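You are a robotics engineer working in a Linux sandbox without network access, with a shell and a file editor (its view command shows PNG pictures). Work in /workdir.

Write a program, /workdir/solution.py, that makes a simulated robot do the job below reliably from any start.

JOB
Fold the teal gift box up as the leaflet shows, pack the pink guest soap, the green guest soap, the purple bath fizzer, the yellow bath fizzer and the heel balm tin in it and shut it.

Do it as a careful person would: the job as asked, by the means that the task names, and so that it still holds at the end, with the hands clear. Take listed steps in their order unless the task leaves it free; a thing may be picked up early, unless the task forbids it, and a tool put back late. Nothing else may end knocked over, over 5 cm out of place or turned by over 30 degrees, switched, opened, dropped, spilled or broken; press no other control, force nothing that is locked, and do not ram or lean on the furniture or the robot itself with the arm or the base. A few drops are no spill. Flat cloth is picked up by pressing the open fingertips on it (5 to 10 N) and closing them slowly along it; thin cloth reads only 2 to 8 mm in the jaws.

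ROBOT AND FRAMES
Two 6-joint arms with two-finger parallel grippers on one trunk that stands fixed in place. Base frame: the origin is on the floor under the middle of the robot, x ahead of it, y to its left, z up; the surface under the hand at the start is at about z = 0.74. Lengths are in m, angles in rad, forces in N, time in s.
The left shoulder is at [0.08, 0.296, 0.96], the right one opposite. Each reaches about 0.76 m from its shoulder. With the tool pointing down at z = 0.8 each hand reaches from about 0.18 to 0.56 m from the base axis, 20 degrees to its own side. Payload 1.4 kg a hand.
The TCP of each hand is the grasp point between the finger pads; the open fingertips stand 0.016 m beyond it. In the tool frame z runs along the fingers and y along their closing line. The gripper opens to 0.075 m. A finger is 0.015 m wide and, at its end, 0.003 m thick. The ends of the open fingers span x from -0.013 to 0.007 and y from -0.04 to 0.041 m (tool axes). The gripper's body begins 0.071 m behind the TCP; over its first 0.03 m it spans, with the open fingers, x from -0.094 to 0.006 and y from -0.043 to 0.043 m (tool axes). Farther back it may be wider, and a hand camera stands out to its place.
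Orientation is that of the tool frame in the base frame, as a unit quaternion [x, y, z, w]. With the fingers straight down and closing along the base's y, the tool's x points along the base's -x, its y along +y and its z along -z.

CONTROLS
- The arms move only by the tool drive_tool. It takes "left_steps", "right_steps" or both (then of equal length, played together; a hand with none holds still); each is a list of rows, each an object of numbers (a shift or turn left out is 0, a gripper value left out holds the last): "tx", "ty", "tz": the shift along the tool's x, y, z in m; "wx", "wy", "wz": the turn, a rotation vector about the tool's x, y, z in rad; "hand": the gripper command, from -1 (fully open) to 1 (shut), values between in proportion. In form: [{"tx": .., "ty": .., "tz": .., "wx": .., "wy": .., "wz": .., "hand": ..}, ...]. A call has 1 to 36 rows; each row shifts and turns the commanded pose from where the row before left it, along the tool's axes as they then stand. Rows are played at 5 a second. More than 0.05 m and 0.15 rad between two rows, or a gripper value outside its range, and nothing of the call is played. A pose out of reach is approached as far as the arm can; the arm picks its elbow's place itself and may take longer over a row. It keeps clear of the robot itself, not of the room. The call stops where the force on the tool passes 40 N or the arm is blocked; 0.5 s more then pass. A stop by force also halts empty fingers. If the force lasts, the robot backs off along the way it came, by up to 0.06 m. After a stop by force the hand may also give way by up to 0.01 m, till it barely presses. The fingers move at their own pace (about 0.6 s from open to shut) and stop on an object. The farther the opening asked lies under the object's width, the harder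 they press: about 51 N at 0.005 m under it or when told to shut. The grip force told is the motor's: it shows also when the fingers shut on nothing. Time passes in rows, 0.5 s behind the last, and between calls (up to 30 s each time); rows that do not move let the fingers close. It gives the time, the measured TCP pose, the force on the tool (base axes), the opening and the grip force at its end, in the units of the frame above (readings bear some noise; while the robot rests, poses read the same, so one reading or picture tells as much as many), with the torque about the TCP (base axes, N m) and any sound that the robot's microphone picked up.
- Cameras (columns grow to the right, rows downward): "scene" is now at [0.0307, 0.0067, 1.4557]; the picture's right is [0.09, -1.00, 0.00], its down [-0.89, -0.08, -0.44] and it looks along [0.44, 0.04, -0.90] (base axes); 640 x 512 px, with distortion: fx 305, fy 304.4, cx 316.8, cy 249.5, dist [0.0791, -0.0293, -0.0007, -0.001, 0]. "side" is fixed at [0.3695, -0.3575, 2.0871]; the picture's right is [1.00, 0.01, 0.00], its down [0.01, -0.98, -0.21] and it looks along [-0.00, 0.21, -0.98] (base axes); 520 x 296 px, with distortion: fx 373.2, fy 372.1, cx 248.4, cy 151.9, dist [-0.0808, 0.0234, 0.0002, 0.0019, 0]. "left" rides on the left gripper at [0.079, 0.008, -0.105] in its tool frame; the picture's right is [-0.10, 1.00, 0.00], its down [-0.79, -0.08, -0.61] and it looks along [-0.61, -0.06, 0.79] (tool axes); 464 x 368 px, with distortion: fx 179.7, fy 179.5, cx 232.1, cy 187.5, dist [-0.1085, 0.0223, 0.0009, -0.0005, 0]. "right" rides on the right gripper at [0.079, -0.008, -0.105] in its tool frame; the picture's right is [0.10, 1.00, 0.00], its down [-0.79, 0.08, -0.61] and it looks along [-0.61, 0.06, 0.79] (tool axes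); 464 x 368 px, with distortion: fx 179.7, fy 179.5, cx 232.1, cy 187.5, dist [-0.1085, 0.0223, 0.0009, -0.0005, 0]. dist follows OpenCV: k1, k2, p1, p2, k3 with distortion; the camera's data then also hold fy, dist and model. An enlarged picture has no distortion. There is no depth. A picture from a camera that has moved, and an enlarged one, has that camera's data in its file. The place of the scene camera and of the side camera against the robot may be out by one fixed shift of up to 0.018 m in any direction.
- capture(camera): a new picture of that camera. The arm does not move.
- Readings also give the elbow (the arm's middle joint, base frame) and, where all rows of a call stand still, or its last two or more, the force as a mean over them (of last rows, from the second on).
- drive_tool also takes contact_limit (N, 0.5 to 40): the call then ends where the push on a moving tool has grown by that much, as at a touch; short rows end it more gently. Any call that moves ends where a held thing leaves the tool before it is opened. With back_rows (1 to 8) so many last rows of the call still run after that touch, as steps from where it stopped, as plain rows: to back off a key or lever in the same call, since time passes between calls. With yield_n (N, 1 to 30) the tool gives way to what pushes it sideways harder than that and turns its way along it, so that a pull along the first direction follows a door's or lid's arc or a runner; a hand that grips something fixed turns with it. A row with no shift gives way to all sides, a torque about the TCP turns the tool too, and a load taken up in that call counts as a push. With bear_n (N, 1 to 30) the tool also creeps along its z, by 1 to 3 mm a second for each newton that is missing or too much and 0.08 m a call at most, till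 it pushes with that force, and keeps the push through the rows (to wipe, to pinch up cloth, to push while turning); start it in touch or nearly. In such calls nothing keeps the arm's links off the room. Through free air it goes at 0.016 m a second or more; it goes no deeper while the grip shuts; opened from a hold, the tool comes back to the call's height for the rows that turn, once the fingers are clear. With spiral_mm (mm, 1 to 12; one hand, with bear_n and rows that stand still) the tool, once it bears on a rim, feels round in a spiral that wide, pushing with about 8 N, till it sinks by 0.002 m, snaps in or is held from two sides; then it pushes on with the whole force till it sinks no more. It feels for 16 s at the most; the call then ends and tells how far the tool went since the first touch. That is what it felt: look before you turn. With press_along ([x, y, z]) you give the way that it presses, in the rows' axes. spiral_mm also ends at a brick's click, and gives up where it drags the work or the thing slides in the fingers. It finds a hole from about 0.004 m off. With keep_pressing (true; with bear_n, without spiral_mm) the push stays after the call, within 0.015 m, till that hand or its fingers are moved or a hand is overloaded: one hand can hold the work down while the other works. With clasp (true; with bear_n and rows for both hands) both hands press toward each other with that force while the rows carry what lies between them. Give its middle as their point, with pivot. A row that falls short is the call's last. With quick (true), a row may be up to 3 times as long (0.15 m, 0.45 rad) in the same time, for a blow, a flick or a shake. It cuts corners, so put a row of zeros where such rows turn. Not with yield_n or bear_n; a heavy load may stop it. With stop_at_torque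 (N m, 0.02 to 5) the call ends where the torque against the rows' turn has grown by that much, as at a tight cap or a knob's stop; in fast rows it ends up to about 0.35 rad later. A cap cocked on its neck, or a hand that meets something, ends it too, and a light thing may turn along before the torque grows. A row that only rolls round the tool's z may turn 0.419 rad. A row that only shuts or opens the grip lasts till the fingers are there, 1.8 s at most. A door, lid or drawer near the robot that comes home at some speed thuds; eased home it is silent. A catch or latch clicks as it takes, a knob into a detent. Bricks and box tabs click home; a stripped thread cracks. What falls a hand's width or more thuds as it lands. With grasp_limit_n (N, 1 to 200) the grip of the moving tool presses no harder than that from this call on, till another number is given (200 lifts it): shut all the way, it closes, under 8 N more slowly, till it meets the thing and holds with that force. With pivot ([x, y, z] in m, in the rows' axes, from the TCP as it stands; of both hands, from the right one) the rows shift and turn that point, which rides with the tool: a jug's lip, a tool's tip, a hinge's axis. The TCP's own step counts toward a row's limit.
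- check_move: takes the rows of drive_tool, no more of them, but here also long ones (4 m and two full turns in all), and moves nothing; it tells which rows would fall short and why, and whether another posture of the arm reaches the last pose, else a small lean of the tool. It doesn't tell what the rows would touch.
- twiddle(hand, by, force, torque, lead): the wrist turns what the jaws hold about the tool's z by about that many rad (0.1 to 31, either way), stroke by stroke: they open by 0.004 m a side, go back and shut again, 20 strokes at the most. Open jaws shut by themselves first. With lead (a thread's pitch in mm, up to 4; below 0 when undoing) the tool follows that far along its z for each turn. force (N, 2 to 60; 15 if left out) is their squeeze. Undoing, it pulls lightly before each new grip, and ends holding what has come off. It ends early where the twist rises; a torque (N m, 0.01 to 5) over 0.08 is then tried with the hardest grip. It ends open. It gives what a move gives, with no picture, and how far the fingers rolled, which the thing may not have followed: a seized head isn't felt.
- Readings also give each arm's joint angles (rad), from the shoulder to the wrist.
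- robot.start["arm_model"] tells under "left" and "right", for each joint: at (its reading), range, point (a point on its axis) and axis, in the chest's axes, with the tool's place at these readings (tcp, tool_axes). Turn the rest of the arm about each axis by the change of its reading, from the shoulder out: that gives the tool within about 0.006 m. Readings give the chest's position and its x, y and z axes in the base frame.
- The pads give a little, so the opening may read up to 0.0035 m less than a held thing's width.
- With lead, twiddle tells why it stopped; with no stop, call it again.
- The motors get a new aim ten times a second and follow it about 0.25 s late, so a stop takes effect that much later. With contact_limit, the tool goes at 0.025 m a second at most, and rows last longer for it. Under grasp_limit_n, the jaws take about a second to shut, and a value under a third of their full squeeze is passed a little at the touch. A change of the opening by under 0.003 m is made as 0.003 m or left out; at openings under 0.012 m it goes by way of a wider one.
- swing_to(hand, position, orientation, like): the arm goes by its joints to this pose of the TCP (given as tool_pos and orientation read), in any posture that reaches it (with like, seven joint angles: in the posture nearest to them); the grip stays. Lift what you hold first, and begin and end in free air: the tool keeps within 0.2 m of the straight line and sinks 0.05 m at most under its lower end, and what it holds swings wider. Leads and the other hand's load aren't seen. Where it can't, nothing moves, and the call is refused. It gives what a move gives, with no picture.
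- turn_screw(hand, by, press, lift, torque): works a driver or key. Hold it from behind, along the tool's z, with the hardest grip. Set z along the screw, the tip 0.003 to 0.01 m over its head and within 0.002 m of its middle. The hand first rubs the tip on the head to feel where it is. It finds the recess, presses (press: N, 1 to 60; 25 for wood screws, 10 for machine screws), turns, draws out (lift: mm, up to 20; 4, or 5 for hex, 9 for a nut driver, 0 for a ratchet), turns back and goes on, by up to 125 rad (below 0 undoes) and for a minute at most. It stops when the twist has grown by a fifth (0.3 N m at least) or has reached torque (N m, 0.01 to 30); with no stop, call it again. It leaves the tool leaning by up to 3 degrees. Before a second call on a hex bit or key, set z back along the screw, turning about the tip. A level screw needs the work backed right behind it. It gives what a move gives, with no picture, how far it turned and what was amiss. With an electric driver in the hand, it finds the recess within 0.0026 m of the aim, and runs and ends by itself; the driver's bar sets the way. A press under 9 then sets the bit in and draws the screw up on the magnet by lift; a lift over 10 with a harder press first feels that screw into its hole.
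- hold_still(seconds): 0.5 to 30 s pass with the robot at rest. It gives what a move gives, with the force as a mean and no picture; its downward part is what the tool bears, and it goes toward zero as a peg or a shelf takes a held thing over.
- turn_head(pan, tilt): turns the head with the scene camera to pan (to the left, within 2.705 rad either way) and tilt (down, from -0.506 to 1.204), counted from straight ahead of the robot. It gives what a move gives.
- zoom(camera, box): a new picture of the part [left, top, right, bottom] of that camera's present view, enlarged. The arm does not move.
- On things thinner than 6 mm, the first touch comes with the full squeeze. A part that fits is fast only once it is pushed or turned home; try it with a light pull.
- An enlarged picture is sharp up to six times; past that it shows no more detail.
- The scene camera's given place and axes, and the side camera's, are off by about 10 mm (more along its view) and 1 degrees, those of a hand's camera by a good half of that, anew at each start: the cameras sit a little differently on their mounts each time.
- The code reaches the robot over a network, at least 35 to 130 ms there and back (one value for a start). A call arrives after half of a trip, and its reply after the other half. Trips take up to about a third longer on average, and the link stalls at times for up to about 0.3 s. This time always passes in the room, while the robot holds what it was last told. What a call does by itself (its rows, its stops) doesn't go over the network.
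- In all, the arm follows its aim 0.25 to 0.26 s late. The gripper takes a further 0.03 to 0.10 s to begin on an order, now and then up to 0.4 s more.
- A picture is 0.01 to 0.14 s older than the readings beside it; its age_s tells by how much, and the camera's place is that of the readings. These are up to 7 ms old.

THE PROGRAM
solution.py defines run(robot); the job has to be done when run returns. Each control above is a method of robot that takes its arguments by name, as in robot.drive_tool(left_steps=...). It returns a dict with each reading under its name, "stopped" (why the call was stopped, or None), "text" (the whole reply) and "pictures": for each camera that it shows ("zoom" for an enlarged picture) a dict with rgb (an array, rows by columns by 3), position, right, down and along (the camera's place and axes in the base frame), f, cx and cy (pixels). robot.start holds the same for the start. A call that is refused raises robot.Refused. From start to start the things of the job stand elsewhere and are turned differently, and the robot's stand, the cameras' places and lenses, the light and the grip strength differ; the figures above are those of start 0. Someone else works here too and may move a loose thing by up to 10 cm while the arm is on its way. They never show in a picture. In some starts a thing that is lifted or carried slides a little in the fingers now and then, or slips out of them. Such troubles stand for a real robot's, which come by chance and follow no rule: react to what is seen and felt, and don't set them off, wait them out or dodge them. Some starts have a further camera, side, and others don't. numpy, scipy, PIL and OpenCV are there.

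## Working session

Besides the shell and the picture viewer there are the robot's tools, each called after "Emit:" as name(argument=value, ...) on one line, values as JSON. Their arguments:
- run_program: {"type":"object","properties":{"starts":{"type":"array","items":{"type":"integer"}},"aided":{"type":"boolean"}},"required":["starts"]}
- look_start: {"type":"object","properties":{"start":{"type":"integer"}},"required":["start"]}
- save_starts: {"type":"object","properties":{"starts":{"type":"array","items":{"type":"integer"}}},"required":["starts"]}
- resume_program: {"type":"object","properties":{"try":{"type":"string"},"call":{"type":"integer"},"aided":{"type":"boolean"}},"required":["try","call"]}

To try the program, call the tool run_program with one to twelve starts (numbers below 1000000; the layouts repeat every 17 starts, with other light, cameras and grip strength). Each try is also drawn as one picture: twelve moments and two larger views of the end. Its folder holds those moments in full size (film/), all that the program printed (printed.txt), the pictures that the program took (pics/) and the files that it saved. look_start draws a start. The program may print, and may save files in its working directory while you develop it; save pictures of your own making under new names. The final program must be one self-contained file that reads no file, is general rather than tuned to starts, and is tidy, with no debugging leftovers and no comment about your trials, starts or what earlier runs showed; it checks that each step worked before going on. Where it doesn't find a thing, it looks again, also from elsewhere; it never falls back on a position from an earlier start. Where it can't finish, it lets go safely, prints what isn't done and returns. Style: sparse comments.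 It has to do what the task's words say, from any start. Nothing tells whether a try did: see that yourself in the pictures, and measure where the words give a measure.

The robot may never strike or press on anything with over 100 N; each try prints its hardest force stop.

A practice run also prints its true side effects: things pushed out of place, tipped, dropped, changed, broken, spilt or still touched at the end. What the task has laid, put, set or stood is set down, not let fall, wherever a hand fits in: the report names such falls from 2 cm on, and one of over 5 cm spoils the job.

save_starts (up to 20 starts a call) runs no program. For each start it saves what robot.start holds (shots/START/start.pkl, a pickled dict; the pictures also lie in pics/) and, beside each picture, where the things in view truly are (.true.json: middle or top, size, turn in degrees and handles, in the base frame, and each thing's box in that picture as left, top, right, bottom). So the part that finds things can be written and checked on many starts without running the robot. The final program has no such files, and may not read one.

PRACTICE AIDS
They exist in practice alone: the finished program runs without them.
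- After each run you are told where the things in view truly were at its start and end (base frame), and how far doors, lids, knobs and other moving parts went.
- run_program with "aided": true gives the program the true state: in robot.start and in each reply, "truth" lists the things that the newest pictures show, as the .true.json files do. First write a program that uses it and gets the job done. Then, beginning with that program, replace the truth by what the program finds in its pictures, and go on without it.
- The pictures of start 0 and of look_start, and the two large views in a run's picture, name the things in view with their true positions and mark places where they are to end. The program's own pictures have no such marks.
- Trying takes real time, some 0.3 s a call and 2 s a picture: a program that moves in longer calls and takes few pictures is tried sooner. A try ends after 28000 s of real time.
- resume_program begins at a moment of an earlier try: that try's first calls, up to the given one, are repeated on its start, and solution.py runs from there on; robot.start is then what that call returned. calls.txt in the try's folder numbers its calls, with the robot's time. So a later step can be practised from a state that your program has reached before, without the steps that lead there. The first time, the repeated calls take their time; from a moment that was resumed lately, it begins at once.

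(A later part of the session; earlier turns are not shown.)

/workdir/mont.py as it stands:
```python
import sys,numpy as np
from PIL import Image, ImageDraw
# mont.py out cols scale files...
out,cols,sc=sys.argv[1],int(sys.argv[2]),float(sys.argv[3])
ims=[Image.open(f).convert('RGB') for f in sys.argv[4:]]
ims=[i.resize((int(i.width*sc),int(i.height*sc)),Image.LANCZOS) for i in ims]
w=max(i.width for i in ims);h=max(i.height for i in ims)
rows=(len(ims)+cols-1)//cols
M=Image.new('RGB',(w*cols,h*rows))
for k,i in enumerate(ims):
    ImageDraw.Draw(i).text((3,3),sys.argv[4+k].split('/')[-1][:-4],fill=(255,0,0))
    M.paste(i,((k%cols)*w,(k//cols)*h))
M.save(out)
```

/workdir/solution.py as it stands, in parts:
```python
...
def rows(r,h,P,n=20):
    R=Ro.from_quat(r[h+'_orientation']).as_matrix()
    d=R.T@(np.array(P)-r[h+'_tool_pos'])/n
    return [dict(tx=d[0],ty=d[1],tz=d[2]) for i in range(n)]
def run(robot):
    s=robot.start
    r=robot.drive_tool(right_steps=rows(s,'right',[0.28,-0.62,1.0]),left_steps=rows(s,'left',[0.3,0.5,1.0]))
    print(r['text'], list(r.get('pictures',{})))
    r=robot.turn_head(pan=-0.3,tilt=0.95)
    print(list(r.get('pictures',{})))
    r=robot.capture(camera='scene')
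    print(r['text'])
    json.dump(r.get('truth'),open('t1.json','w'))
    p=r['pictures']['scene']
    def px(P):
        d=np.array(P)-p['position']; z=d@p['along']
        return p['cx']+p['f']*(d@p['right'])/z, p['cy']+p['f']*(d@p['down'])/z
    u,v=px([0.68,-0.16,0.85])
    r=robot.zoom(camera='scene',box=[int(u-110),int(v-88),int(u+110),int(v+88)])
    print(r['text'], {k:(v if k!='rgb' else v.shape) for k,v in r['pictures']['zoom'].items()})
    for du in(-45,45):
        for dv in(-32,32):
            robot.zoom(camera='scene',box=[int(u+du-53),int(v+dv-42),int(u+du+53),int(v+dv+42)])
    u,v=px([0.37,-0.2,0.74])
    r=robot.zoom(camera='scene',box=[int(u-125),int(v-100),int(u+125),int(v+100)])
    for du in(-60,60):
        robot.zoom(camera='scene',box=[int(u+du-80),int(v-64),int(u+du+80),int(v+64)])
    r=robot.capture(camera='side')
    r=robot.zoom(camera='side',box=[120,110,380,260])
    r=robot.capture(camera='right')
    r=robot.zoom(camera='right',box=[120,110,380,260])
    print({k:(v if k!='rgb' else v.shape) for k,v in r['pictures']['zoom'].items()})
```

View /workdir/pics/m.png

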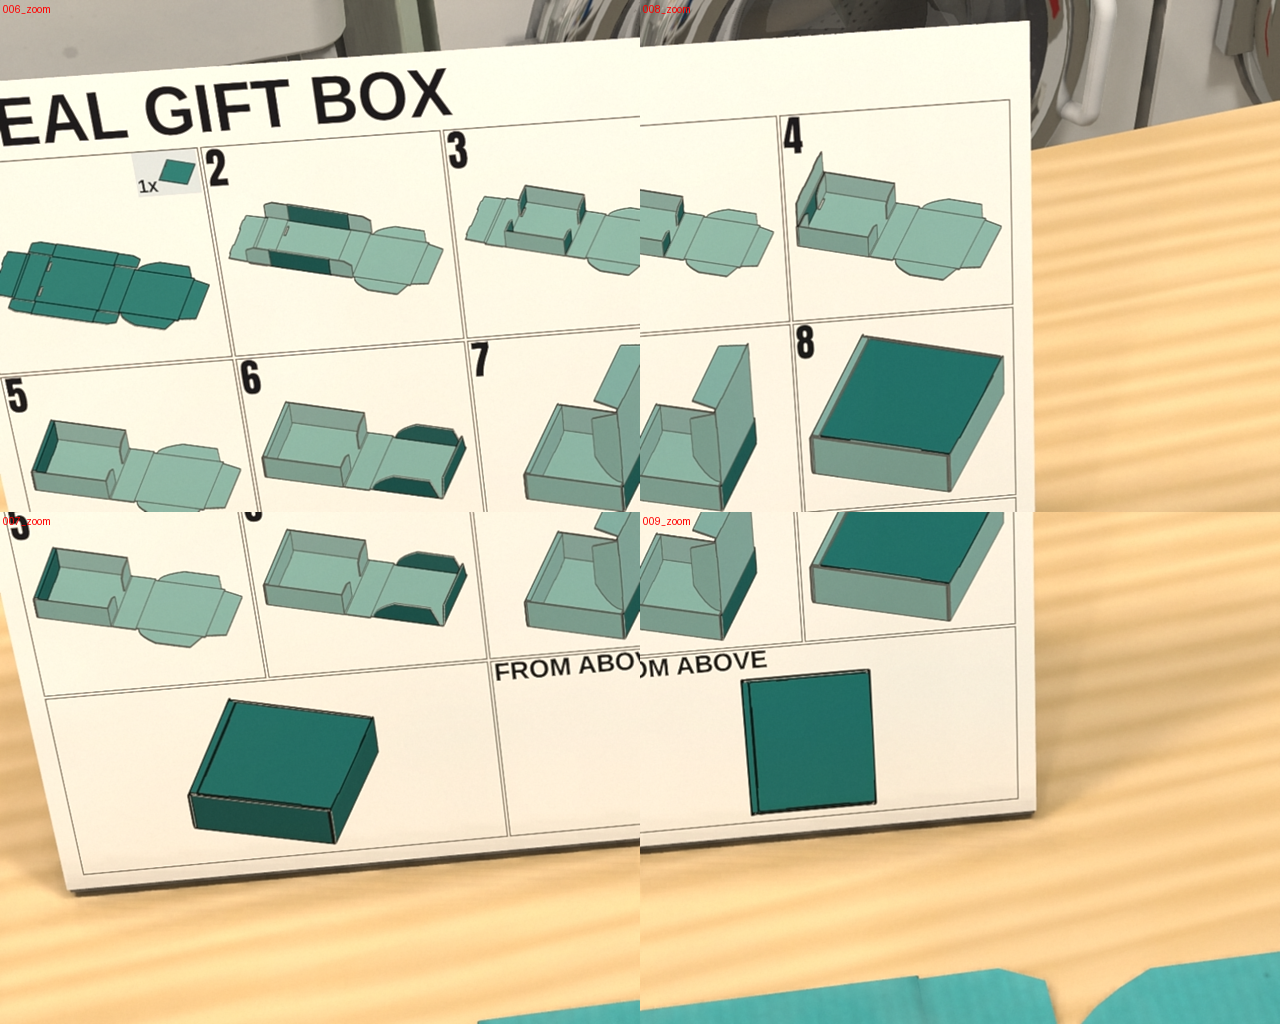

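View /workdir/pics/m2.png

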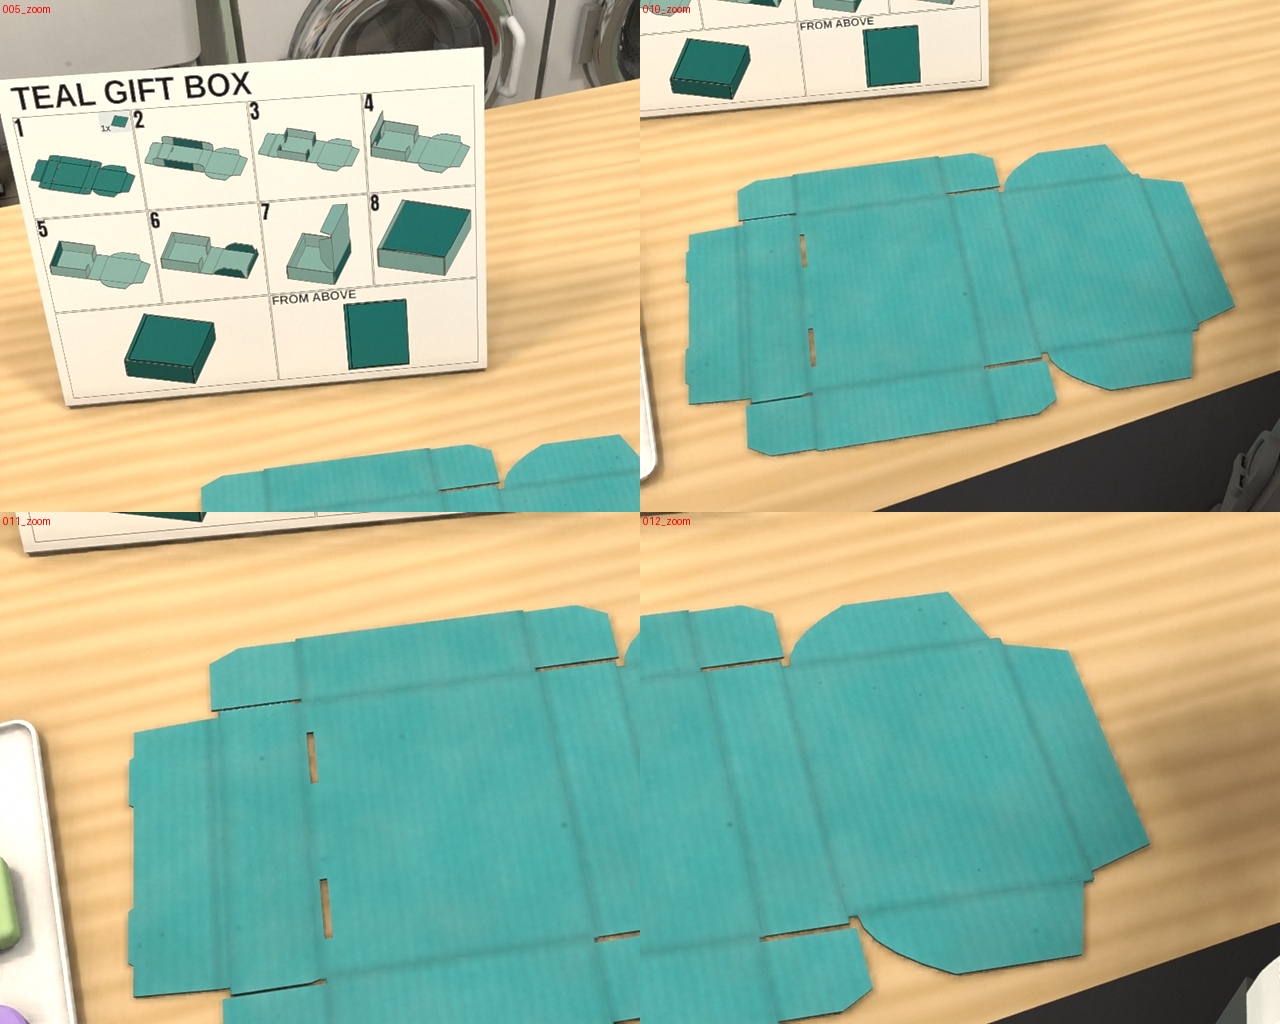

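```bash
mkdir -p /workdir/dev && cd /workdir
cat > dev/base.py <<'E'
import numpy as np
import cv2
from scipy.spatial.transform import Rotation as Rot

HANDS = ('left', 'right')
DOWN = np.diag([-1.0, 1.0, -1.0])


def unit(v):
    v = np.asarray(v, float)
    return v / np.linalg.norm(v)


def rot(axis, angle):
    return cv2.Rodrigues(unit(axis) * float(angle))[0]


def rotvec(R):
    return Rot.from_matrix(R).as_rotvec()


class Chain:
    """Kinematics of one arm."""

    def __init__(self, model, chest):
        keep = [i for i, a in enumerate(model['axis']) if np.linalg.norm(a) > 0.5]
        self.keep = keep
        self.at = np.array(model['at'])[keep]
        self.lo, self.hi = np.array(model['range'])[keep].T
        self.points = np.array(model['point'])[keep] + chest
        self.axes = np.array([unit(model['axis'][i]) for i in keep])
        self.tcp = np.array(model['tcp']) + chest
        u, _, vt = np.linalg.svd(np.array(model['tool_axes']).T)
        self.R = u @ vt

    def forward(self, q):
        R, t = np.eye(3), np.zeros(3)
        points, axes = np.empty((6, 3)), np.empty((6, 3))
        for i in range(6):
            points[i], axes[i] = R @ self.points[i] + t, R @ self.axes[i]
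            Q = cv2.Rodrigues(axes[i] * (q[i] - self.at[i]))[0]
            R, t = Q @ R, Q @ (t - points[i]) + points[i]
        return R @ self.tcp + t, R @ self.R, points, axes

    def inverse(self, p, R, q):
        q = np.array(q, float)
        for _ in range(40):
            pq, Rq, points, axes = self.forward(q)
            e = np.r_[p - pq, 0.2 * cv2.Rodrigues(R @ Rq.T)[0].ravel()]
            miss = np.linalg.norm(e)
            if miss < 1e-4:
                break
            J = np.vstack([np.cross(axes, pq - points).T, 0.2 * axes.T])
            dq = np.linalg.solve(J.T @ J + 1e-4 * np.eye(6), J.T @ e)
            q = np.clip(q + dq * min(1, 0.4 / np.abs(dq).max()), self.lo, self.hi)
        return q, miss
E
cat > dev/exp_lib.py <<'E'
import json, pickle
class X:
    def __init__(s, robot):
        s.robot=robot; s.r=robot.start; s.log=[]; s.n=0
        s.cmd={h:s.meas(h) for h in HANDS}
        s.truth={}
        s.note(s.r,'start',{})
    def meas(s,h):
        return np.array(s.r[h+'_tool_pos']),Rot.from_quat(s.r[h+'_orientation']).as_matrix()
    def note(s,r,name,kw):
        for t in r.get('truth') or []: s.truth[t['name'].replace('teal gift box ','')]=t
        s.log.append(dict(name=name,kw=kw,r=r,cmd=dict(s.cmd)))
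    def call(s,name,**kw):
        r=getattr(s.robot,name)(**kw); s.n+=1
        if 'left_tool_pos' in r: s.r=r
        s.note(r,name,kw)
        return r
    def save(s):
        pickle.dump(s.log,open('log.pkl','wb'))
    def extra(s,r):
        skip=('t:','left_','right_','chest','head pan','left joints allow','right joints allow')
        return ' | '.join(l for l in r['text'].split('\n') if not l.startswith(skip))
    def show(s,h,tag=''):
        p,R=s.meas(h); c,C=s.cmd[h]
        print(f"#{s.n} {tag} {h[0]} p={np.round(p*1000,1)} err={np.round((p-c)*1000,1)} rerr={np.round(np.degrees(rotvec(R@C.T)),1)} F={s.r[h+'_contact_force']} w={s.r[h+'_grip_width']}",s.extra(s.r))
    def rows(s,h,way,v,w):
        p,R=s.cmd[h]; out=[]
        for P,Q,*g in way:
            P=np.array(P,float); rv=rotvec(R.T@Q)
            n=max(1,int(np.ceil(max(np.linalg.norm(P-p)/v,np.linalg.norm(rv)/w)-1e-6)))
            for k in range(n):
                Rk=R@cv2.Rodrigues(rv*k/n)[0]
                d=Rk.T@(P-p)/n
                row=dict(zip(('tx','ty','tz','wx','wy','wz'),map(float,np.r_[d,rv/n])))
                if g: row['hand']=float(g[0])
                out.append(row)
            p,R=P,Q
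        s.cmd[h]=(p,R)
        return out
    def go(s,v=0.03,w=0.12,tag='',opts={},**ways):
        rows={h:s.rows(h,way,v,w) for h,way in ways.items()}
        n=max(map(len,rows.values()))
        for h in rows: rows[h]+=[{'tx':0.0}]*(n-len(rows[h]))
        for k in range(0,n,36):
            r=s.call('drive_tool',**{h+'_steps':rows[h][k:k+36] for h in rows},**opts)
            if r['stopped']: break
        for h in rows: s.show(h,tag)
        return r
    def zoom(s,P,half=53,cam='scene'):
        p=s.cam if cam=='scene' else s.robot.start['pictures'][cam]
        d=np.array(P)-p['position']; z=d@p['along']
        x,y=(d@p['right'])/z,(d@p['down'])/z
        r2=x*x+y*y; k=1+p['dist'][0]*r2+p['dist'][1]*r2*r2
        u,v=p['cx']+p['f']*x*k,p['cy']+p['f']*y*k
        H,W=p['rgb'].shape[:2]; hv=half*H/W
        u=np.clip(u,half,W-half); v=np.clip(v,hv,H-hv)
        r=s.call('zoom',camera=cam,box=[int(u-half),int(v-hv),int(u+half),int(v+hv)])
        return r['pictures']['zoom']
    def head(s,pan,tilt):
        s.call('turn_head',pan=pan,tilt=tilt)
        s.cam=s.call('capture',camera='scene')['pictures']['scene']
    def angles(s):
        r=s.log[-1]['r']
        T={t['name'].replace('teal gift box','').strip():t for t in r.get('truth') or []}
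        b=T.get('')
        print('   truth',(b['centre'],b['yaw'],b['tilt']) if b else None,{k:t['now'] for k,t in T.items() if 'now' in t})
np.set_printoptions(suppress=True,linewidth=200)
def run(robot):
    x=X(robot)
    try: main(x)
    finally: x.save()
E
cat > dev/e1.py <<'E'
def main(x):
    x.go(left=[([0.3,0.45,0.98],DOWN)],right=[([0.35,-0.2,0.9],DOWN)])
    for i in range(3): x.go(right=[x.cmd['right']],tag='zero')
    for i in range(6):
        p,R=x.cmd['right']; x.go(right=[(p+[0,0,0.002],R)],tag='up2')
    for i in range(6):
        p,R=x.cmd['right']; x.go(right=[(p+[0,0.002,0],R)],tag='y2')
    for i in range(6):
        p,R=x.cmd['right']; x.go(right=[(p+[-0.002,0,0],R)],tag='x-2')
    x.head(0,0.9)
    P=np.array([0.36,0.03,1.08])
    view=unit(P-x.cam['position'])
    z=unit(np.cross([0,0,1],view))
    for roll in (0,90,-90):
        xx=rot(z,np.radians(roll))@(-view)
        R=np.c_[xx,np.cross(z,xx),z]
        for g in (-1,1):
            x.go(right=[(P,R,g)]*4,tag=f'roll{roll}')
            x.zoom(P-0.06*z,half=70)
            if roll==0: x.call('capture',camera='right')
E
cat > mk.sh <<'E'
#!/bin/bash
cd /workdir/dev; cat "$@" > ../solution.py
E
chmod +x mk.sh; ./mk.sh base.py exp_lib.py e1.py
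```

```text
(no output)
```

Emit:
run_program(starts=[0], aided=true)

```text
start 0: the program ran to its end; ended at 31 s after 38 calls; force stops 0; side effects: none; picture: runs/004_start0/film.png
truly, at the start (base frame, m): teal gift box middle [0.372, -0.137, 0.741], turned 171.0 degrees; pink guest soap middle [0.31, 0.22, 0.753], turned -87.0 degrees; teal gift box inside top [0.372, -0.139, 0.743], turned 171.0 degrees; green guest soap middle [0.392, 0.138, 0.753], turned -87.0 degrees; purple bath fizzer middle [0.31, 0.138, 0.753], turned -90.0 degrees; yellow bath fizzer middle [0.392, 0.22, 0.753], turned -90.0 degrees; heel balm tin middle [0.472, 0.18, 0.753], turned -90.0 degrees; teal gift box front wall middle [0.389, -0.031, 0.741], turned to -0.0 degrees (shut 90.0, open 0.0); teal gift box right side middle [0.256, -0.118, 0.741], turned to 0.0 degrees (shut 90.0, open 0.0); teal gift box right front ear middle [0.273, -0.012, 0.741], turned to -0.0 degrees (shut 90.0, open 0.0); teal gift box wall top middle [0.393, -0.003, 0.741], turned to -0.0 degrees (shut 90.0, open 0.0); teal gift box inner wall middle [0.398, 0.026, 0.741], turned to -0.0 degrees (shut 90.0, open 0.0); teal gift box back wall middle [0.355, -0.243, 0.741], turned to -0.0 degrees (shut 90.0, open 0.0); teal gift box right back ear middle [0.239, -0.224, 0.741], turned to 0.0 degrees (shut 90.0, open 0.0); teal gift box left side middle [0.488, -0.156, 0.741], turned to 0.0 degrees (shut 90.0, open 0.0); teal gift box left front ear middle [0.504, -0.049, 0.741], turned to -0.0 degrees (shut 90.0, open 0.0)
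truly, at the end (base frame, m): teal gift box middle [0.372, -0.137, 0.741], turned 171.0 degrees; pink guest soap middle [0.31, 0.22, 0.753], turned -87.0 degrees; teal gift box inside top [0.372, -0.139, 0.743], turned 171.0 degrees; green guest soap middle [0.392, 0.138, 0.753], turned -87.0 degrees; purple bath fizzer middle [0.31, 0.138, 0.753], turned -90.0 degrees; yellow bath fizzer middle [0.392, 0.22, 0.753], turned -90.0 degrees; heel balm tin middle [0.472, 0.18, 0.753], turned -90.0 degrees; teal gift box wall top middle [0.393, -0.003, 0.741], turned to -0.0 degrees (shut 90.0, open 0.0); teal gift box inner wall middle [0.398, 0.026, 0.741], turned to -0.0 degrees (shut 90.0, open 0.0); teal gift box front wall middle [0.389, -0.031, 0.741], turned to -0.0 degrees (shut 90.0, open 0.0); teal gift box right front ear middle [0.273, -0.012, 0.741], turned to -0.0 degrees (shut 90.0, open 0.0); teal gift box left front ear middle [0.504, -0.049, 0.741], turned to -0.0 degrees (shut 90.0, open 0.0); soap tray middle [0.39, 0.18, 0.745], turned -90.0 degrees; teal gift box right side middle [0.256, -0.118, 0.741], turned to 0.0 degrees (shut 90.0, open 0.0); teal gift box left side middle [0.488, -0.156, 0.741], turned to 0.0 degrees (shut 90.0, open 0.0); teal gift box back wall middle [0.355, -0.243, 0.741], turned to -0.0 degrees (shut 90.0, open 0.0)
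truly, parts that move: teal gift box front wall turns from 90 (shut) to 0 (open) degrees: -0 at the start, -0 to -0 on the way, -0 at the end; teal gift box right side turns from 90 (shut) to 0 (open) degrees: 0 at the start, 0 to 0 on the way, 0 at the end; teal gift box right front ear turns from 90 (shut) to 0 (open) degrees: -0 at the start, -0 to -0 on the way, -0 at the end; teal gift box wall top turns from 90 (shut) to 0 (open) degrees: -0 at the start, -0 to -0 on the way, -0 at the end; teal gift box inner wall turns from 90 (shut) to 0 (open) degrees: -0 at the start, -0 to -0 on the way, -0 at the end; teal gift box back wall turns from 90 (shut) to 0 (open) degrees: -0 at the start, -0 to -0 on the way, -0 at the end; teal gift box right back ear turns from 90 (shut) to 0 (open) degrees: 0 at the start, 0 to 0 on the way, 0 at the end; teal gift box left side turns from 90 (shut) to 0 (open) degrees: 0 at the start, 0 to 0 on the way, 0 at the end
, -0.3, -1.1] w=0.075 
#10 up2 r p=[ 349.4 -199.8  908.4] err=[-0.6  0.2 -3.6] rerr=[ 0.1  0.2 -0.1] F=[0.6, 0.0, 0.2] w=0.075 
#11 y2 r p=[ 349.8 -198.5  909.1] err=[-0.2 -0.5 -2.9] rerr=[0.1 0.1 0. ] F=[0.3, 0.2, -0.5] w=0.075 
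#12 y2 r p=[ 349.1 -197.4  909.3] err=[-0.9 -1.4 -2.7] rerr=[0.1 0.2 0. ] F=[0.3, -0.6, -1.0] w=0.075 
#13 y2 r p=[ 349.9 -194.9  910.5] err=[-0.1 -0.9 -1.5] rerr=[ 0.2 -0.1  0.1] F=[0.5, -1.3, -0.6] w=0.075 
#14 y2 r p=[ 350.4 -192.5  911.4] err=[ 0.4 -0.5 -0.6] rerr=[ 0.2 -0.2  0.1] F=[-0.9, -1.1, -1.7] w=0.075 
#15 y2 r p=[ 350.2 -191.1  911.4] err=[ 0.2 -1.1 -0.6] rerr=[ 0.2 -0.3  0.1] F=[-0.8, -0.2, -0.3] w=0.075 
#16 y2 r p=[ 350.6 -188.7  911.8] err=[ 0.6 -0.7 -0.2] rerr=[ 0.3 -0.3  0. ] F=[1.2, 0.5, 0.2] w=0.075 
#17 x-2 r p=[ 350.4 -187.8  911.7] err=[ 2.4  0.2 -0.3] rerr=[ 0.3 -0.3  0.1] F=[1.3, -0.2, 0.7] w=0.075 
#18 x-2 r p=[ 347.2 -188.8  909.9] err=[ 1.2 -0.8 -2.1] rerr=[0.1 0.1 0.1] F=[1.0, -0.7, 0.2] w=0.075 
#19 x-2 r p=[ 344.1 -188.7  911.2] err=[ 0.1 -0.7 -0.8] rerr=[0.1 0.1 0. ] F=[1.2, 0.3, -0.1] w=0.075 
#20 x-2 r p=[ 342.  -188.5  911. ] err=[ 0.  -0.5 -1. ] rerr=[0.1 0.2 0. ] F=[2.1, -0.2, -1.1] w=0.075 
#21 x-2 r p=[ 340.6 -188.6  911.1] err=[ 0.6 -0.6 -0.9] rerr=[0.1 0.3 0. ] F=[2.8, 0.7, -0.4] w=0.075 
#22 x-2 r p=[ 338.8 -188.9  912. ] err=[ 0.8 -0.9  0. ] rerr=[0.1 0.2 0. ] F=[1.4, -0.2, 0.1] w=0.075 
#25 roll0 r p=[ 360.6   13.8 1064.3] err=[  0.6 -16.2 -15.7] rerr=[-6.  -2.9  2.1] F=[1.2, 0.3, -1.2] w=0.075 right hand out of reach, approached as far as the arm can: row 15 (row 15: joint 6 at its end (1 is at the shoulder); short by 0.019 m and 0.122 rad)
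#28 roll0 r p=[ 359.2   13.5 1065.6] err=[ -0.8 -16.5 -14.4] rerr=[-5.9 -2.8  2.3] F=[0.0, 0.0, 0.7] w=0.0 
#31 roll90 r p=[ 359.1   12.6 1065.3] err=[ -0.9 -17.4 -14.7] rerr=[  5.1 -88.9   7.8] F=[0.2, 0.1, 0.0] w=0.0747 right hand out of reach, approached as far as the arm can: row 1 (row 1: joint 6 at its end (1 is at the shoulder); short by 0.002 m and 0.07 rad)
#33 roll90 r p=[ 359.1   12.7 1065.6] err=[ -0.9 -17.3 -14.4] rerr=[  5.1 -88.9   7.8] F=[-0.1, 0.7, -0.7] w=0.0 
#35 roll-90 r p=[ 359.3   11.8 1065.3] err=[ -0.7 -18.2 -14.7] rerr=[-17.5  92.3  -3.8] F=[-0.7, 1.5, 0.2] w=0.0747 right hand out of reach, approached as far as the arm can: row 1 (row 1: joint 6 at its end (1 is at the shoulder); short by 0.002 m and 0.07 rad)
#37 roll-90 r p=[ 359.2   12.  1066.6] err=[ -0.8 -18.  -13.4] rerr=[-17.5  92.1  -3.6] F=[0.1, -0.1, -0.8] w=0.0
```

```bash
cd /workdir/runs/004_start0; head -10 printed.txt; ls pics/*.png; cd pics; python3 /workdir/mont.py /workdir/pics/m.png 2 1 $(ls *zoom.png | head -2) $(ls *right.png | tail -2); python3 -c "
import pickle
L=pickle.load(open('../log.pkl','rb'))
for i in (25,28,31): print(L[i]['r']['text'],L[i]['r']['stopped'],list(L[i]['r']))
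" | grep -v left_ | head -20
```

```text
#1  l p=[296.9 449.6 980.1] err=[-3.1 -0.4  0.1] rerr=[0.3 0.3 0.3] F=[-2.1, -0.6, -0.8] w=0.075 
#1  r p=[ 348.2 -199.7  899.6] err=[-1.8  0.3 -0.4] rerr=[ 0.1  0.3 -0.1] F=[1.0, 0.0, 0.4] w=0.075 
#2 zero r p=[ 348.2 -199.7  899.6] err=[-1.8  0.3 -0.4] rerr=[ 0.1  0.3 -0.1] F=[1.2, -0.3, -0.9] w=0.075 
#3 zero r p=[ 348.1 -199.7  899.6] err=[-1.9  0.3 -0.4] rerr=[ 0.1  0.3 -0.1] F=[1.2, 0.7, 0.4] w=0.075 
#4 zero r p=[ 348.1 -199.7  899.6] err=[-1.9  0.3 -0.4] rerr=[ 0.1  0.3 -0.1] F=[1.1, 0.6, -0.3] w=0.075 
#5 up2 r p=[ 348.  -200.   899.7] err=[-2.   0.  -2.3] rerr=[ 0.   0.3 -0.1] F=[0.4, 0.5, -0.7] w=0.075 
#6 up2 r p=[ 348.9 -199.6  901.6] err=[-1.1  0.4 -2.4] rerr=[ 0.1  0.2 -0.1] F=[-1.0, 0.4, -0.8] w=0.075 
#7 up2 r p=[ 349.2 -199.2  902.7] err=[-0.8  0.8 -3.3] rerr=[ 0.1  0.2 -0.1] F=[0.4, 0.3, -0.5] w=0.075 
#8 up2 r p=[ 349.4 -199.3  904.6] err=[-0.6  0.7 -3.4] rerr=[ 0.1  0.3 -0.1] F=[-0.2, -0.5, -0.3] w=0.075 
#9 up2 r p=[ 349.3 -199.7  905.9] err=[-0.7  0.3 -4.1] rerr=[ 0.   0.5 -0.1] F=[-0.5, -0.3, -1.1] w=0.075 
pics/000_left.png
pics/000_right.png
pics/000_scene.png
pics/000_side.png
pics/027_scene.png
pics/029_zoom.png
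pics/030_right.png
pics/033_zoom.png
pics/034_right.png
pics/036_zoom.png
pics/038_zoom.png
pics/040_zoom.png
pics/043_zoom.png
t: 22.9
right_tool_pos: [0.3606, 0.0138, 1.0643]
right_orientation: [0.267, 0.695, 0.586, -0.318]
right_contact_force: [1.2, 0.3, -1.2]
right_torque: [-0.02, 0.01, -0.05]
right_grip_width: 0.075
right_grasp_force: 0.1
right_joint angles: [0.405, 0.307, 0.0, 2.066, -0.414, 0.295, 2.061]
right_elbow: [0.152, -0.261, 1.2119]
right hand out of reach, approached as far as the arm can: row 15 (row 15: joint 6 at its end (1 is at the shoulder); short by 0.019 m and 0.122 rad)
right joints allow a turn about the tool's z of: [0.0, -4.189]
chest position: [0.0001, -0.0, 0.9599]
chest axes: [[1.0, 0.0, 0.0], [0.0, 1.0, 0.0], [0.0, 0.0, 1.0]]
t: 24.8
right_tool_pos: [0.3592, 0.0135, 1.0656]
right_orientation: [0.266, 0.695, 0.586, -0.32]
right_contact_force: [0.0, 0.0, 0.7]
right_mean force: [0.32, 0.09, -0.51]
right_torque: [0.0, 0.0, -0.02]
right_grip_width: 0.0
```

View /workdir/pics/m.png

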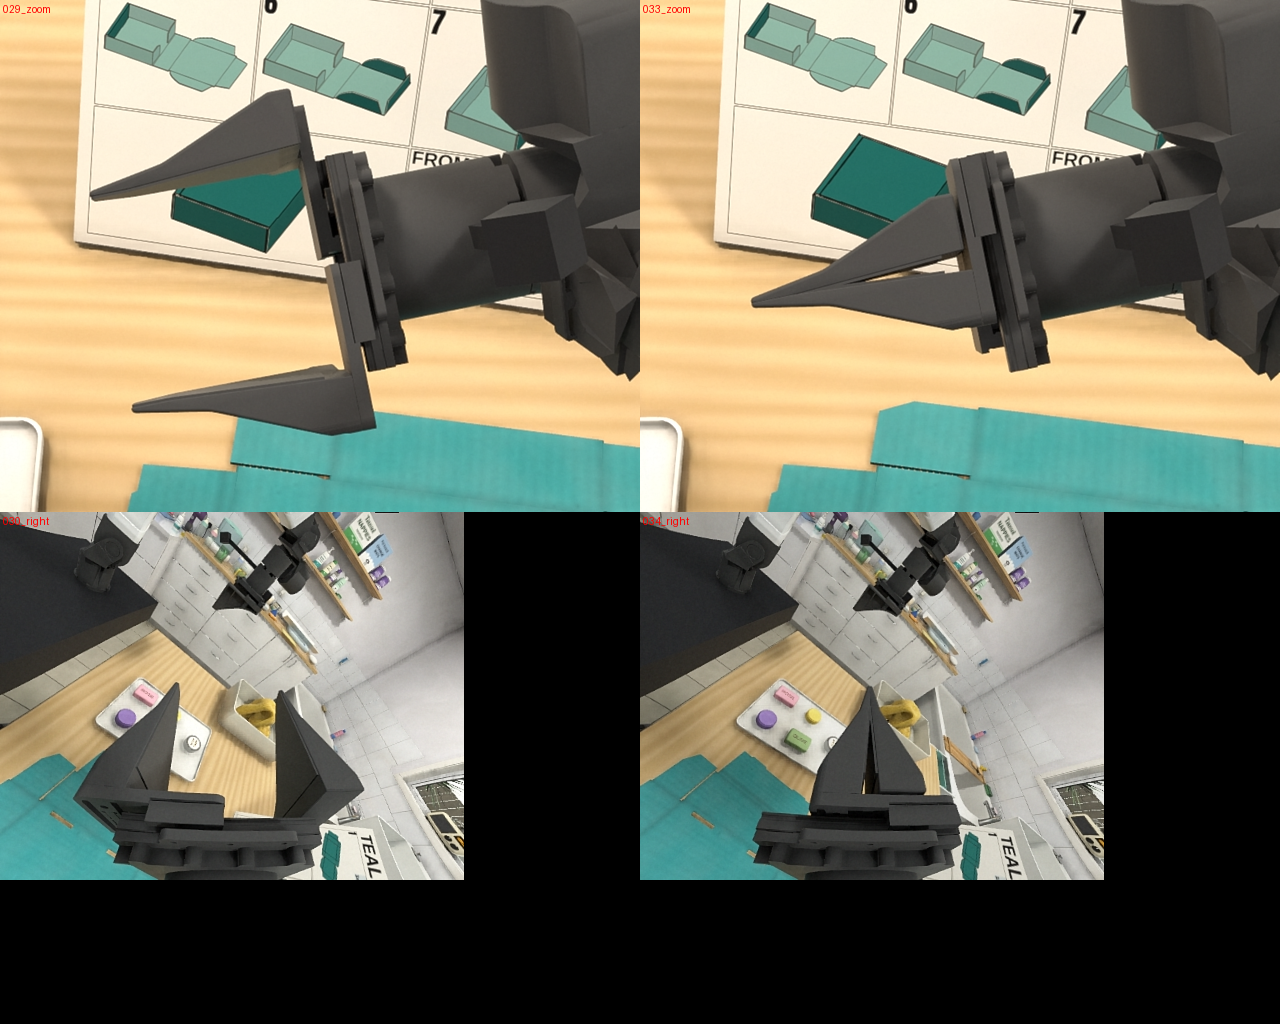

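```bash
cd /workdir; cat > dev/rect0.py <<'E'
import json,numpy as np,cv2,glob
# mean pivots in the box frame over all starts
acc={}
for s in range(17):
    T={}
    for f in glob.glob(f'shots/{s}/pics/*.true.json'):
        for t in json.load(open(f))['things']: T[t['name']]=t
    b=T['teal gift box']; a=np.radians(b['yaw']-180)
    if 'teal gift box left side' in T and 'teal gift box right side' in T:
        d=np.array(T['teal gift box left side']['centre'])-T['teal gift box right side']['centre']; a=np.arctan2(d[1],d[0])
    R=np.array([[np.cos(a),-np.sin(a),0],[np.sin(a),np.cos(a),0],[0,0,1]])
    for n,t in T.items():
        if 'pivot' in t:
            v=[R.T@(np.array(t[k] if k!='handles' else t.get(k,[b['centre']])[0])-b['centre']) for k in('pivot','centre','handles')]
            acc.setdefault(n,[]).append(np.array(v)[:,:2].ravel())
for n,v in acc.items(): print(n[14:],len(v),np.round(np.mean(v,0)*1000,1))
out=[]
for n in ('011','012'):
    c=json.load(open(f'runs/003_start0/pics/{n}_zoom.json')); im=cv2.imread(f'runs/003_start0/pics/{n}_zoom.png')
    a=np.radians(-9.2); R=np.array([[np.cos(a),-np.sin(a),0],[np.sin(a),np.cos(a),0],[0,0,1]])
    S=3000
    Y,X=np.meshgrid(0.22-np.arange(int(0.6*S))/S,0.17-np.arange(int(0.34*S))/S)
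    P=np.stack([X,Y,X*0],-1)@R.T+[0.372,-0.137,0.7425]-c['position']
    z=P@c['along']; u=c['cx']+c['f']*(P@c['right'])/z; v=c['cy']+c['f']*(P@c['down'])/z
    out.append(cv2.remap(im,u.astype('f4'),v.astype('f4'),cv2.INTER_CUBIC))
o=out[0].copy(); o[:,1000:]=out[1][:,1000:]
cv2.imwrite('pics/rect.png',o)
E
python3 dev/rect0.py
```

```text
front wall 17 [-1.000e-01  8.160e+01 -1.000e-01  1.072e+02  0.000e+00  0.000e+00]
right side 17 [-9.150e+01 -1.000e-01 -1.171e+02 -0.000e+00  0.000e+00  0.000e+00]
right front ear 17 [-117.8   78.1 -117.   107.3 -112.9  129.9]
wall top 17 [-2.000e-01  1.324e+02 -1.000e-01  1.362e+02  0.000e+00  0.000e+00]
inner wall 17 [ -0.2 139.4  -0.2 164.5  -0.2 181.6]
back wall 17 [ 3.000e-01 -8.160e+01  1.000e-01 -1.073e+02  0.000e+00  0.000e+00]
right back ear 15 [-117.6  -78.4 -116.8 -107.  -112.5 -128.8]
left side 12 [9.150e+01 1.000e-01 1.173e+02 1.000e-01 0.000e+00 0.000e+00]
left front ear 10 [117.4  78.6 116.7 107.7 106.4 130.5]
right lid wing 1 [ -87.3 -208.8 -106.9 -212.1 -122.8 -223.9]
```

View /workdir/pics/rect.png

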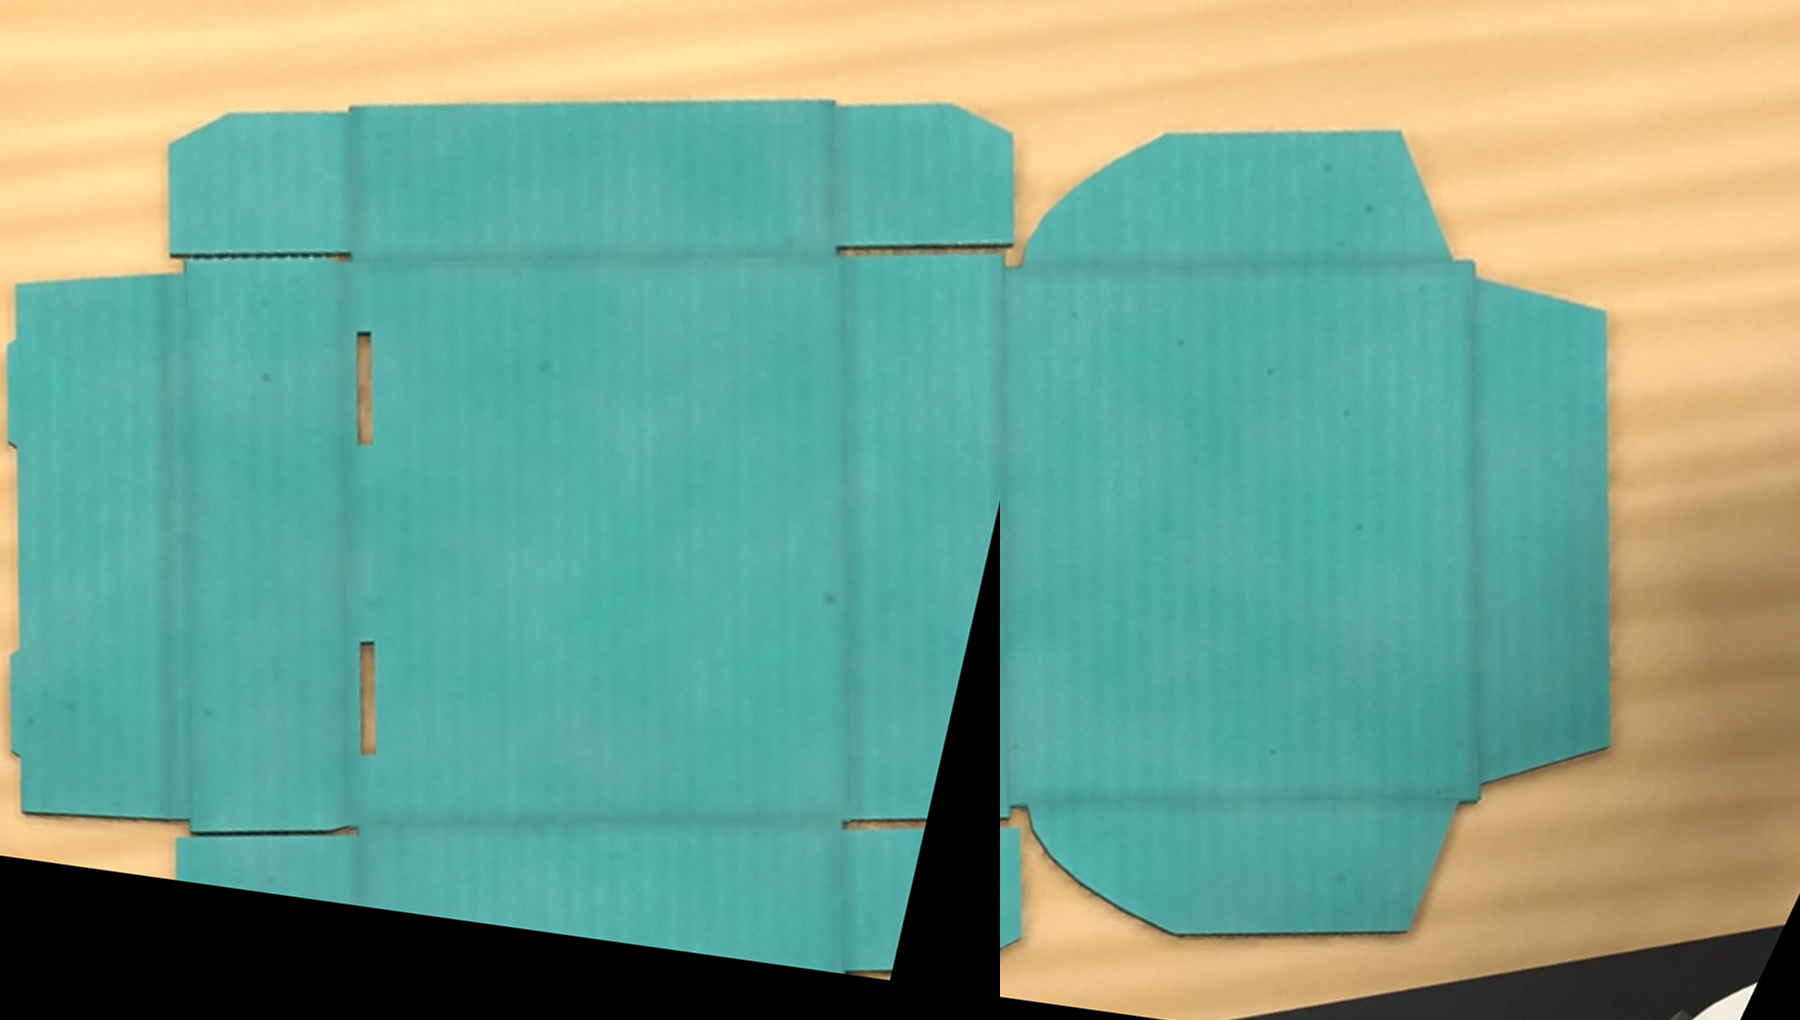

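```bash
cd /workdir
cat > dev/e2.py <<'E'
def tool(az,tilt,roll):
    """z leans by tilt toward azimuth az; roll=0: tool x toward base -x"""
    return rot([-np.sin(az),np.cos(az),0],-tilt)@rot([0,0,1],roll)@DOWN
def main(x):
    s=x.robot.start
    ch={h:Chain(s['arm_model'][h],np.array(s['chest position'])) for h in HANDS}
    rng=np.random.default_rng(1)
    b=np.array(x.truth['teal gift box']['centre'])
    x.go(left=[([0.3,0.45,0.98],DOWN)],right=[([0.35,-0.2,0.95],DOWN)])
    x.head(0,0.9)
    P=np.array([0.36,0.03,1.05])
    view=unit(P-x.cam['position'])
    z=unit(np.cross([0,0,1],view))
    for roll in (90,-90):
        xx=rot(z,np.radians(roll))@(-view)
        R=np.c_[xx,np.cross(z,xx),z]
        q,m=ch['right'].inverse(P,R,ch['right'].at)
        if m<1e-3:
            x.go(right=[(P,R,1)]*4,tag=f'roll{roll}')
            x.zoom(P-0.11*z,half=110); x.zoom(P-0.03*z,half=53)
    x.head(-0.3,1.1)
    for h in ('right','left'):
        n=0; q0=ch[h].at
        sh=np.array([0.06,0.3 if h=='left' else -0.3])
        while n<22:
            P=b+[rng.uniform(-0.13,0.15),rng.uniform(-0.25,0.15) if h=='right' else rng.uniform(-0.05,0.15),rng.uniform(0.06,0.11)]
            az=np.arctan2(*(P[:2]-sh)[::-1])
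            R=tool(rng.uniform(-3.14,3.14),rng.uniform(0,0.7),az+rng.uniform(-1.7,1.7))
            q,m=ch[h].inverse(P,R,ch[h].at)
            if m>1e-3 or min((q-ch[h].lo).min(),(ch[h].hi-q).min())<0.15: continue
            W=ch[h].forward(q)[2]
            c=P+R@[0.079,0,-0.105]; a=R@[-0.4,0,0.92]; hit=c+a*(0.74-c[2])/a[2]-b
            if max(W[:,0].max(),c[0])>0.56 or abs(hit[0])>0.17 or not -0.33<hit[1]<0.2: continue
            p0,R0=x.cmd[h]; ok=True; qq=q0
            for t in np.linspace(0,1,12):
                qq,m=ch[h].inverse(p0+(P-p0)*t,R0@cv2.Rodrigues(rotvec(R0.T@R)*t)[0],qq)
                ok&=m<1e-3
            if not ok: continue
            q0=q; n+=1
            x.go(**{h:[(P,R,1),(P,R,1),(P,R,1)]})
            x.call('capture',camera=h)
            x.zoom((P+b+[0,-0.07,0])/2,half=130)
        if h=='right': x.go(right=[([0.3,-0.55,0.95],tool(0,0,-0.7))])
E
./mk.sh base.py exp_lib.py e2.py; sed -i 's/^    finally: x.save()/    finally: x.save(); print(" "*1500)/' dev/exp_lib.py; ./mk.sh base.py exp_lib.py e2.py
```

```text
(no output)
```

Emit:
run_program(starts=[0], aided=true)

```text
start 0: the program ran to its end; ended at 153 s after 141 calls; force stops 0; side effects: none; picture: runs/005_start0/film.png
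truly, at the start (base frame, m): teal gift box middle [0.372, -0.137, 0.741], turned 171.0 degrees; pink guest soap middle [0.31, 0.22, 0.753], turned -87.0 degrees; teal gift box inside top [0.372, -0.139, 0.743], turned 171.0 degrees; green guest soap middle [0.392, 0.138, 0.753], turned -87.0 degrees; purple bath fizzer middle [0.31, 0.138, 0.753], turned -90.0 degrees; yellow bath fizzer middle [0.392, 0.22, 0.753], turned -90.0 degrees; heel balm tin middle [0.472, 0.18, 0.753], turned -90.0 degrees; teal gift box front wall middle [0.389, -0.031, 0.741], turned to -0.0 degrees (shut 90.0, open 0.0); teal gift box right side middle [0.256, -0.118, 0.741], turned to 0.0 degrees (shut 90.0, open 0.0); teal gift box right front ear middle [0.273, -0.012, 0.741], turned to -0.0 degrees (shut 90.0, open 0.0); teal gift box wall top middle [0.393, -0.003, 0.741], turned to -0.0 degrees (shut 90.0, open 0.0); teal gift box inner wall middle [0.398, 0.026, 0.741], turned to -0.0 degrees (shut 90.0, open 0.0); teal gift box back wall middle [0.355, -0.243, 0.741], turned to -0.0 degrees (shut 90.0, open 0.0); teal gift box right back ear middle [0.239, -0.224, 0.741], turned to 0.0 degrees (shut 90.0, open 0.0); teal gift box left side middle [0.488, -0.156, 0.741], turned to 0.0 degrees (shut 90.0, open 0.0); teal gift box left front ear middle [0.504, -0.049, 0.741], turned to -0.0 degrees (shut 90.0, open 0.0)
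truly, at the end (base frame, m): teal gift box middle [0.372, -0.137, 0.741], turned 171.0 degrees; pink guest soap middle [0.31, 0.22, 0.753], turned -87.0 degrees; teal gift box inside top [0.372, -0.139, 0.743], turned 171.0 degrees; green guest soap middle [0.392, 0.138, 0.753], turned -87.0 degrees; purple bath fizzer middle [0.31, 0.138, 0.753], turned -90.0 degrees; yellow bath fizzer middle [0.392, 0.22, 0.753], turned -90.0 degrees; heel balm tin middle [0.472, 0.18, 0.753], turned -90.0 degrees; teal gift box right front ear middle [0.273, -0.012, 0.741], turned to -0.0 degrees (shut 90.0, open 0.0); teal gift box front wall middle [0.389, -0.031, 0.741], turned to -0.0 degrees (shut 90.0, open 0.0); teal gift box wall top middle [0.393, -0.003, 0.741], turned to -0.0 degrees (shut 90.0, open 0.0); teal gift box inner wall middle [0.398, 0.026, 0.741], turned to -0.0 degrees (shut 90.0, open 0.0); teal gift box right side middle [0.256, -0.118, 0.741], turned to 0.0 degrees (shut 90.0, open 0.0); soap tray middle [0.39, 0.18, 0.745], turned -90.0 degrees; teal gift box left front ear middle [0.504, -0.049, 0.741], turned to -0.0 degrees (shut 90.0, open 0.0); teal gift box lid flap middle [0.323, -0.44, 0.741], turned to 0.0 degrees (shut 90.0, open 0.0); teal gift box right back ear middle [0.239, -0.224, 0.741], turned to 0.0 degrees (shut 90.0, open 0.0)
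truly, parts that move: teal gift box front wall turns from 90 (shut) to 0 (open) degrees: -0 at the start, -0 to -0 on the way, -0 at the end; teal gift box right side turns from 90 (shut) to 0 (open) degrees: 0 at the start, 0 to 0 on the way, 0 at the end; teal gift box right front ear turns from 90 (shut) to 0 (open) degrees: -0 at the start, -0 to -0 on the way, -0 at the end; teal gift box wall top turns from 90 (shut) to 0 (open) degrees: -0 at the start, -0 to -0 on the way, -0 at the end; teal gift box inner wall turns from 90 (shut) to 0 (open) degrees: -0 at the start, -0 to -0 on the way, -0 at the end; teal gift box back wall turns from 90 (shut) to 0 (open) degrees: -0 at the start, -0 to -0 on the way, -0 at the end; teal gift box right back ear turns from 90 (shut) to 0 (open) degrees: 0 at the start, 0 to 0 on the way, 0 at the end; teal gift box left side turns from 90 (shut) to 0 (open) degrees: 0 at the start, 0 to 0 on the way, 0 at the end
4 -1.6  2.2] rerr=[-0.1  0.1 -0.2] F=[-0.7, 1.4, 0.5] w=0.0 
#118  l p=[ 297.7 -138.9  829.2] err=[ 0.6 -0.6  3.5] rerr=[-0.2  0.2  0.4] F=[-0.4, -2.2, -0.2] w=0.0 
#121  l p=[290.8 -89.  817.6] err=[-0.   1.  -2.2] rerr=[0.4 0.4 0.5] F=[2.8, -7.1, -0.7] w=0.0 
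#124  l p=[297.1 -90.  818.3] err=[-0.2  1.6 -2. ] rerr=[ 1.1 -0.2 -0.3] F=[-1.8, 4.1, -0.5] w=0.0 
#127  l p=[ 354.  -115.6  848.9] err=[-0.3  1.2 -0.8] rerr=[0.7 0.2 0.2] F=[-3.3, 3.3, -1.0] w=0.0 
#130  l p=[ 315.8 -110.5  830.7] err=[ 0.8 -1.8  3. ] rerr=[-0.4 -0.  -0.3] F=[0.5, 0.4, 0.2] w=0.0 
#133  l p=[373.1 -25.6 829.8] err=[-1.3  1.4 -3.3] rerr=[0.4 0.6 0.2] F=[0.3, -0.9, -1.1] w=0.0 
#136  l p=[ 278.3 -105.4  813. ] err=[7.2 2.9 5.1] rerr=[-1.  -1.2  1.9] F=[0.6, -0.7, 0.5] w=0.0 left hand out of reach, approached as far as the arm can: row 5 (row 5: the arm would meet the robot's body; short by 0.008 m and 0.035 rad)
#139  l p=[292.1   1.3 807.7] err=[ 3.5  5.2 -1.2] rerr=[ 0.3 -1.   1.4] F=[0.9, -1.3, -0.7] w=0.0
```

```bash
cd /workdir; sed -i 's/print(" "\*1500)/print(" "*1500+".")/' dev/exp_lib.py; cd /workdir/runs/005_start0; grep -c reach printed.txt; grep reach printed.txt | cut -c1-250; cd pics; python3 /workdir/mont.py /workdir/pics/m.png 2 1 $(ls *zoom.png | head -2); python3 /workdir/mont.py /workdir/pics/m2.png 3 1 $(ls *right.png | sed -n 2,4p) $(ls *left.png | sed -n 2,4p)
```

```text
1
#136  l p=[ 278.3 -105.4  813. ] err=[7.2 2.9 5.1] rerr=[-1.  -1.2  1.9] F=[0.6, -0.7, 0.5] w=0.0 left hand out of reach, approached as far as the arm can: row 5 (row 5: the arm would meet the robot's body; short by 0.008 m and 0.035 rad)
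```

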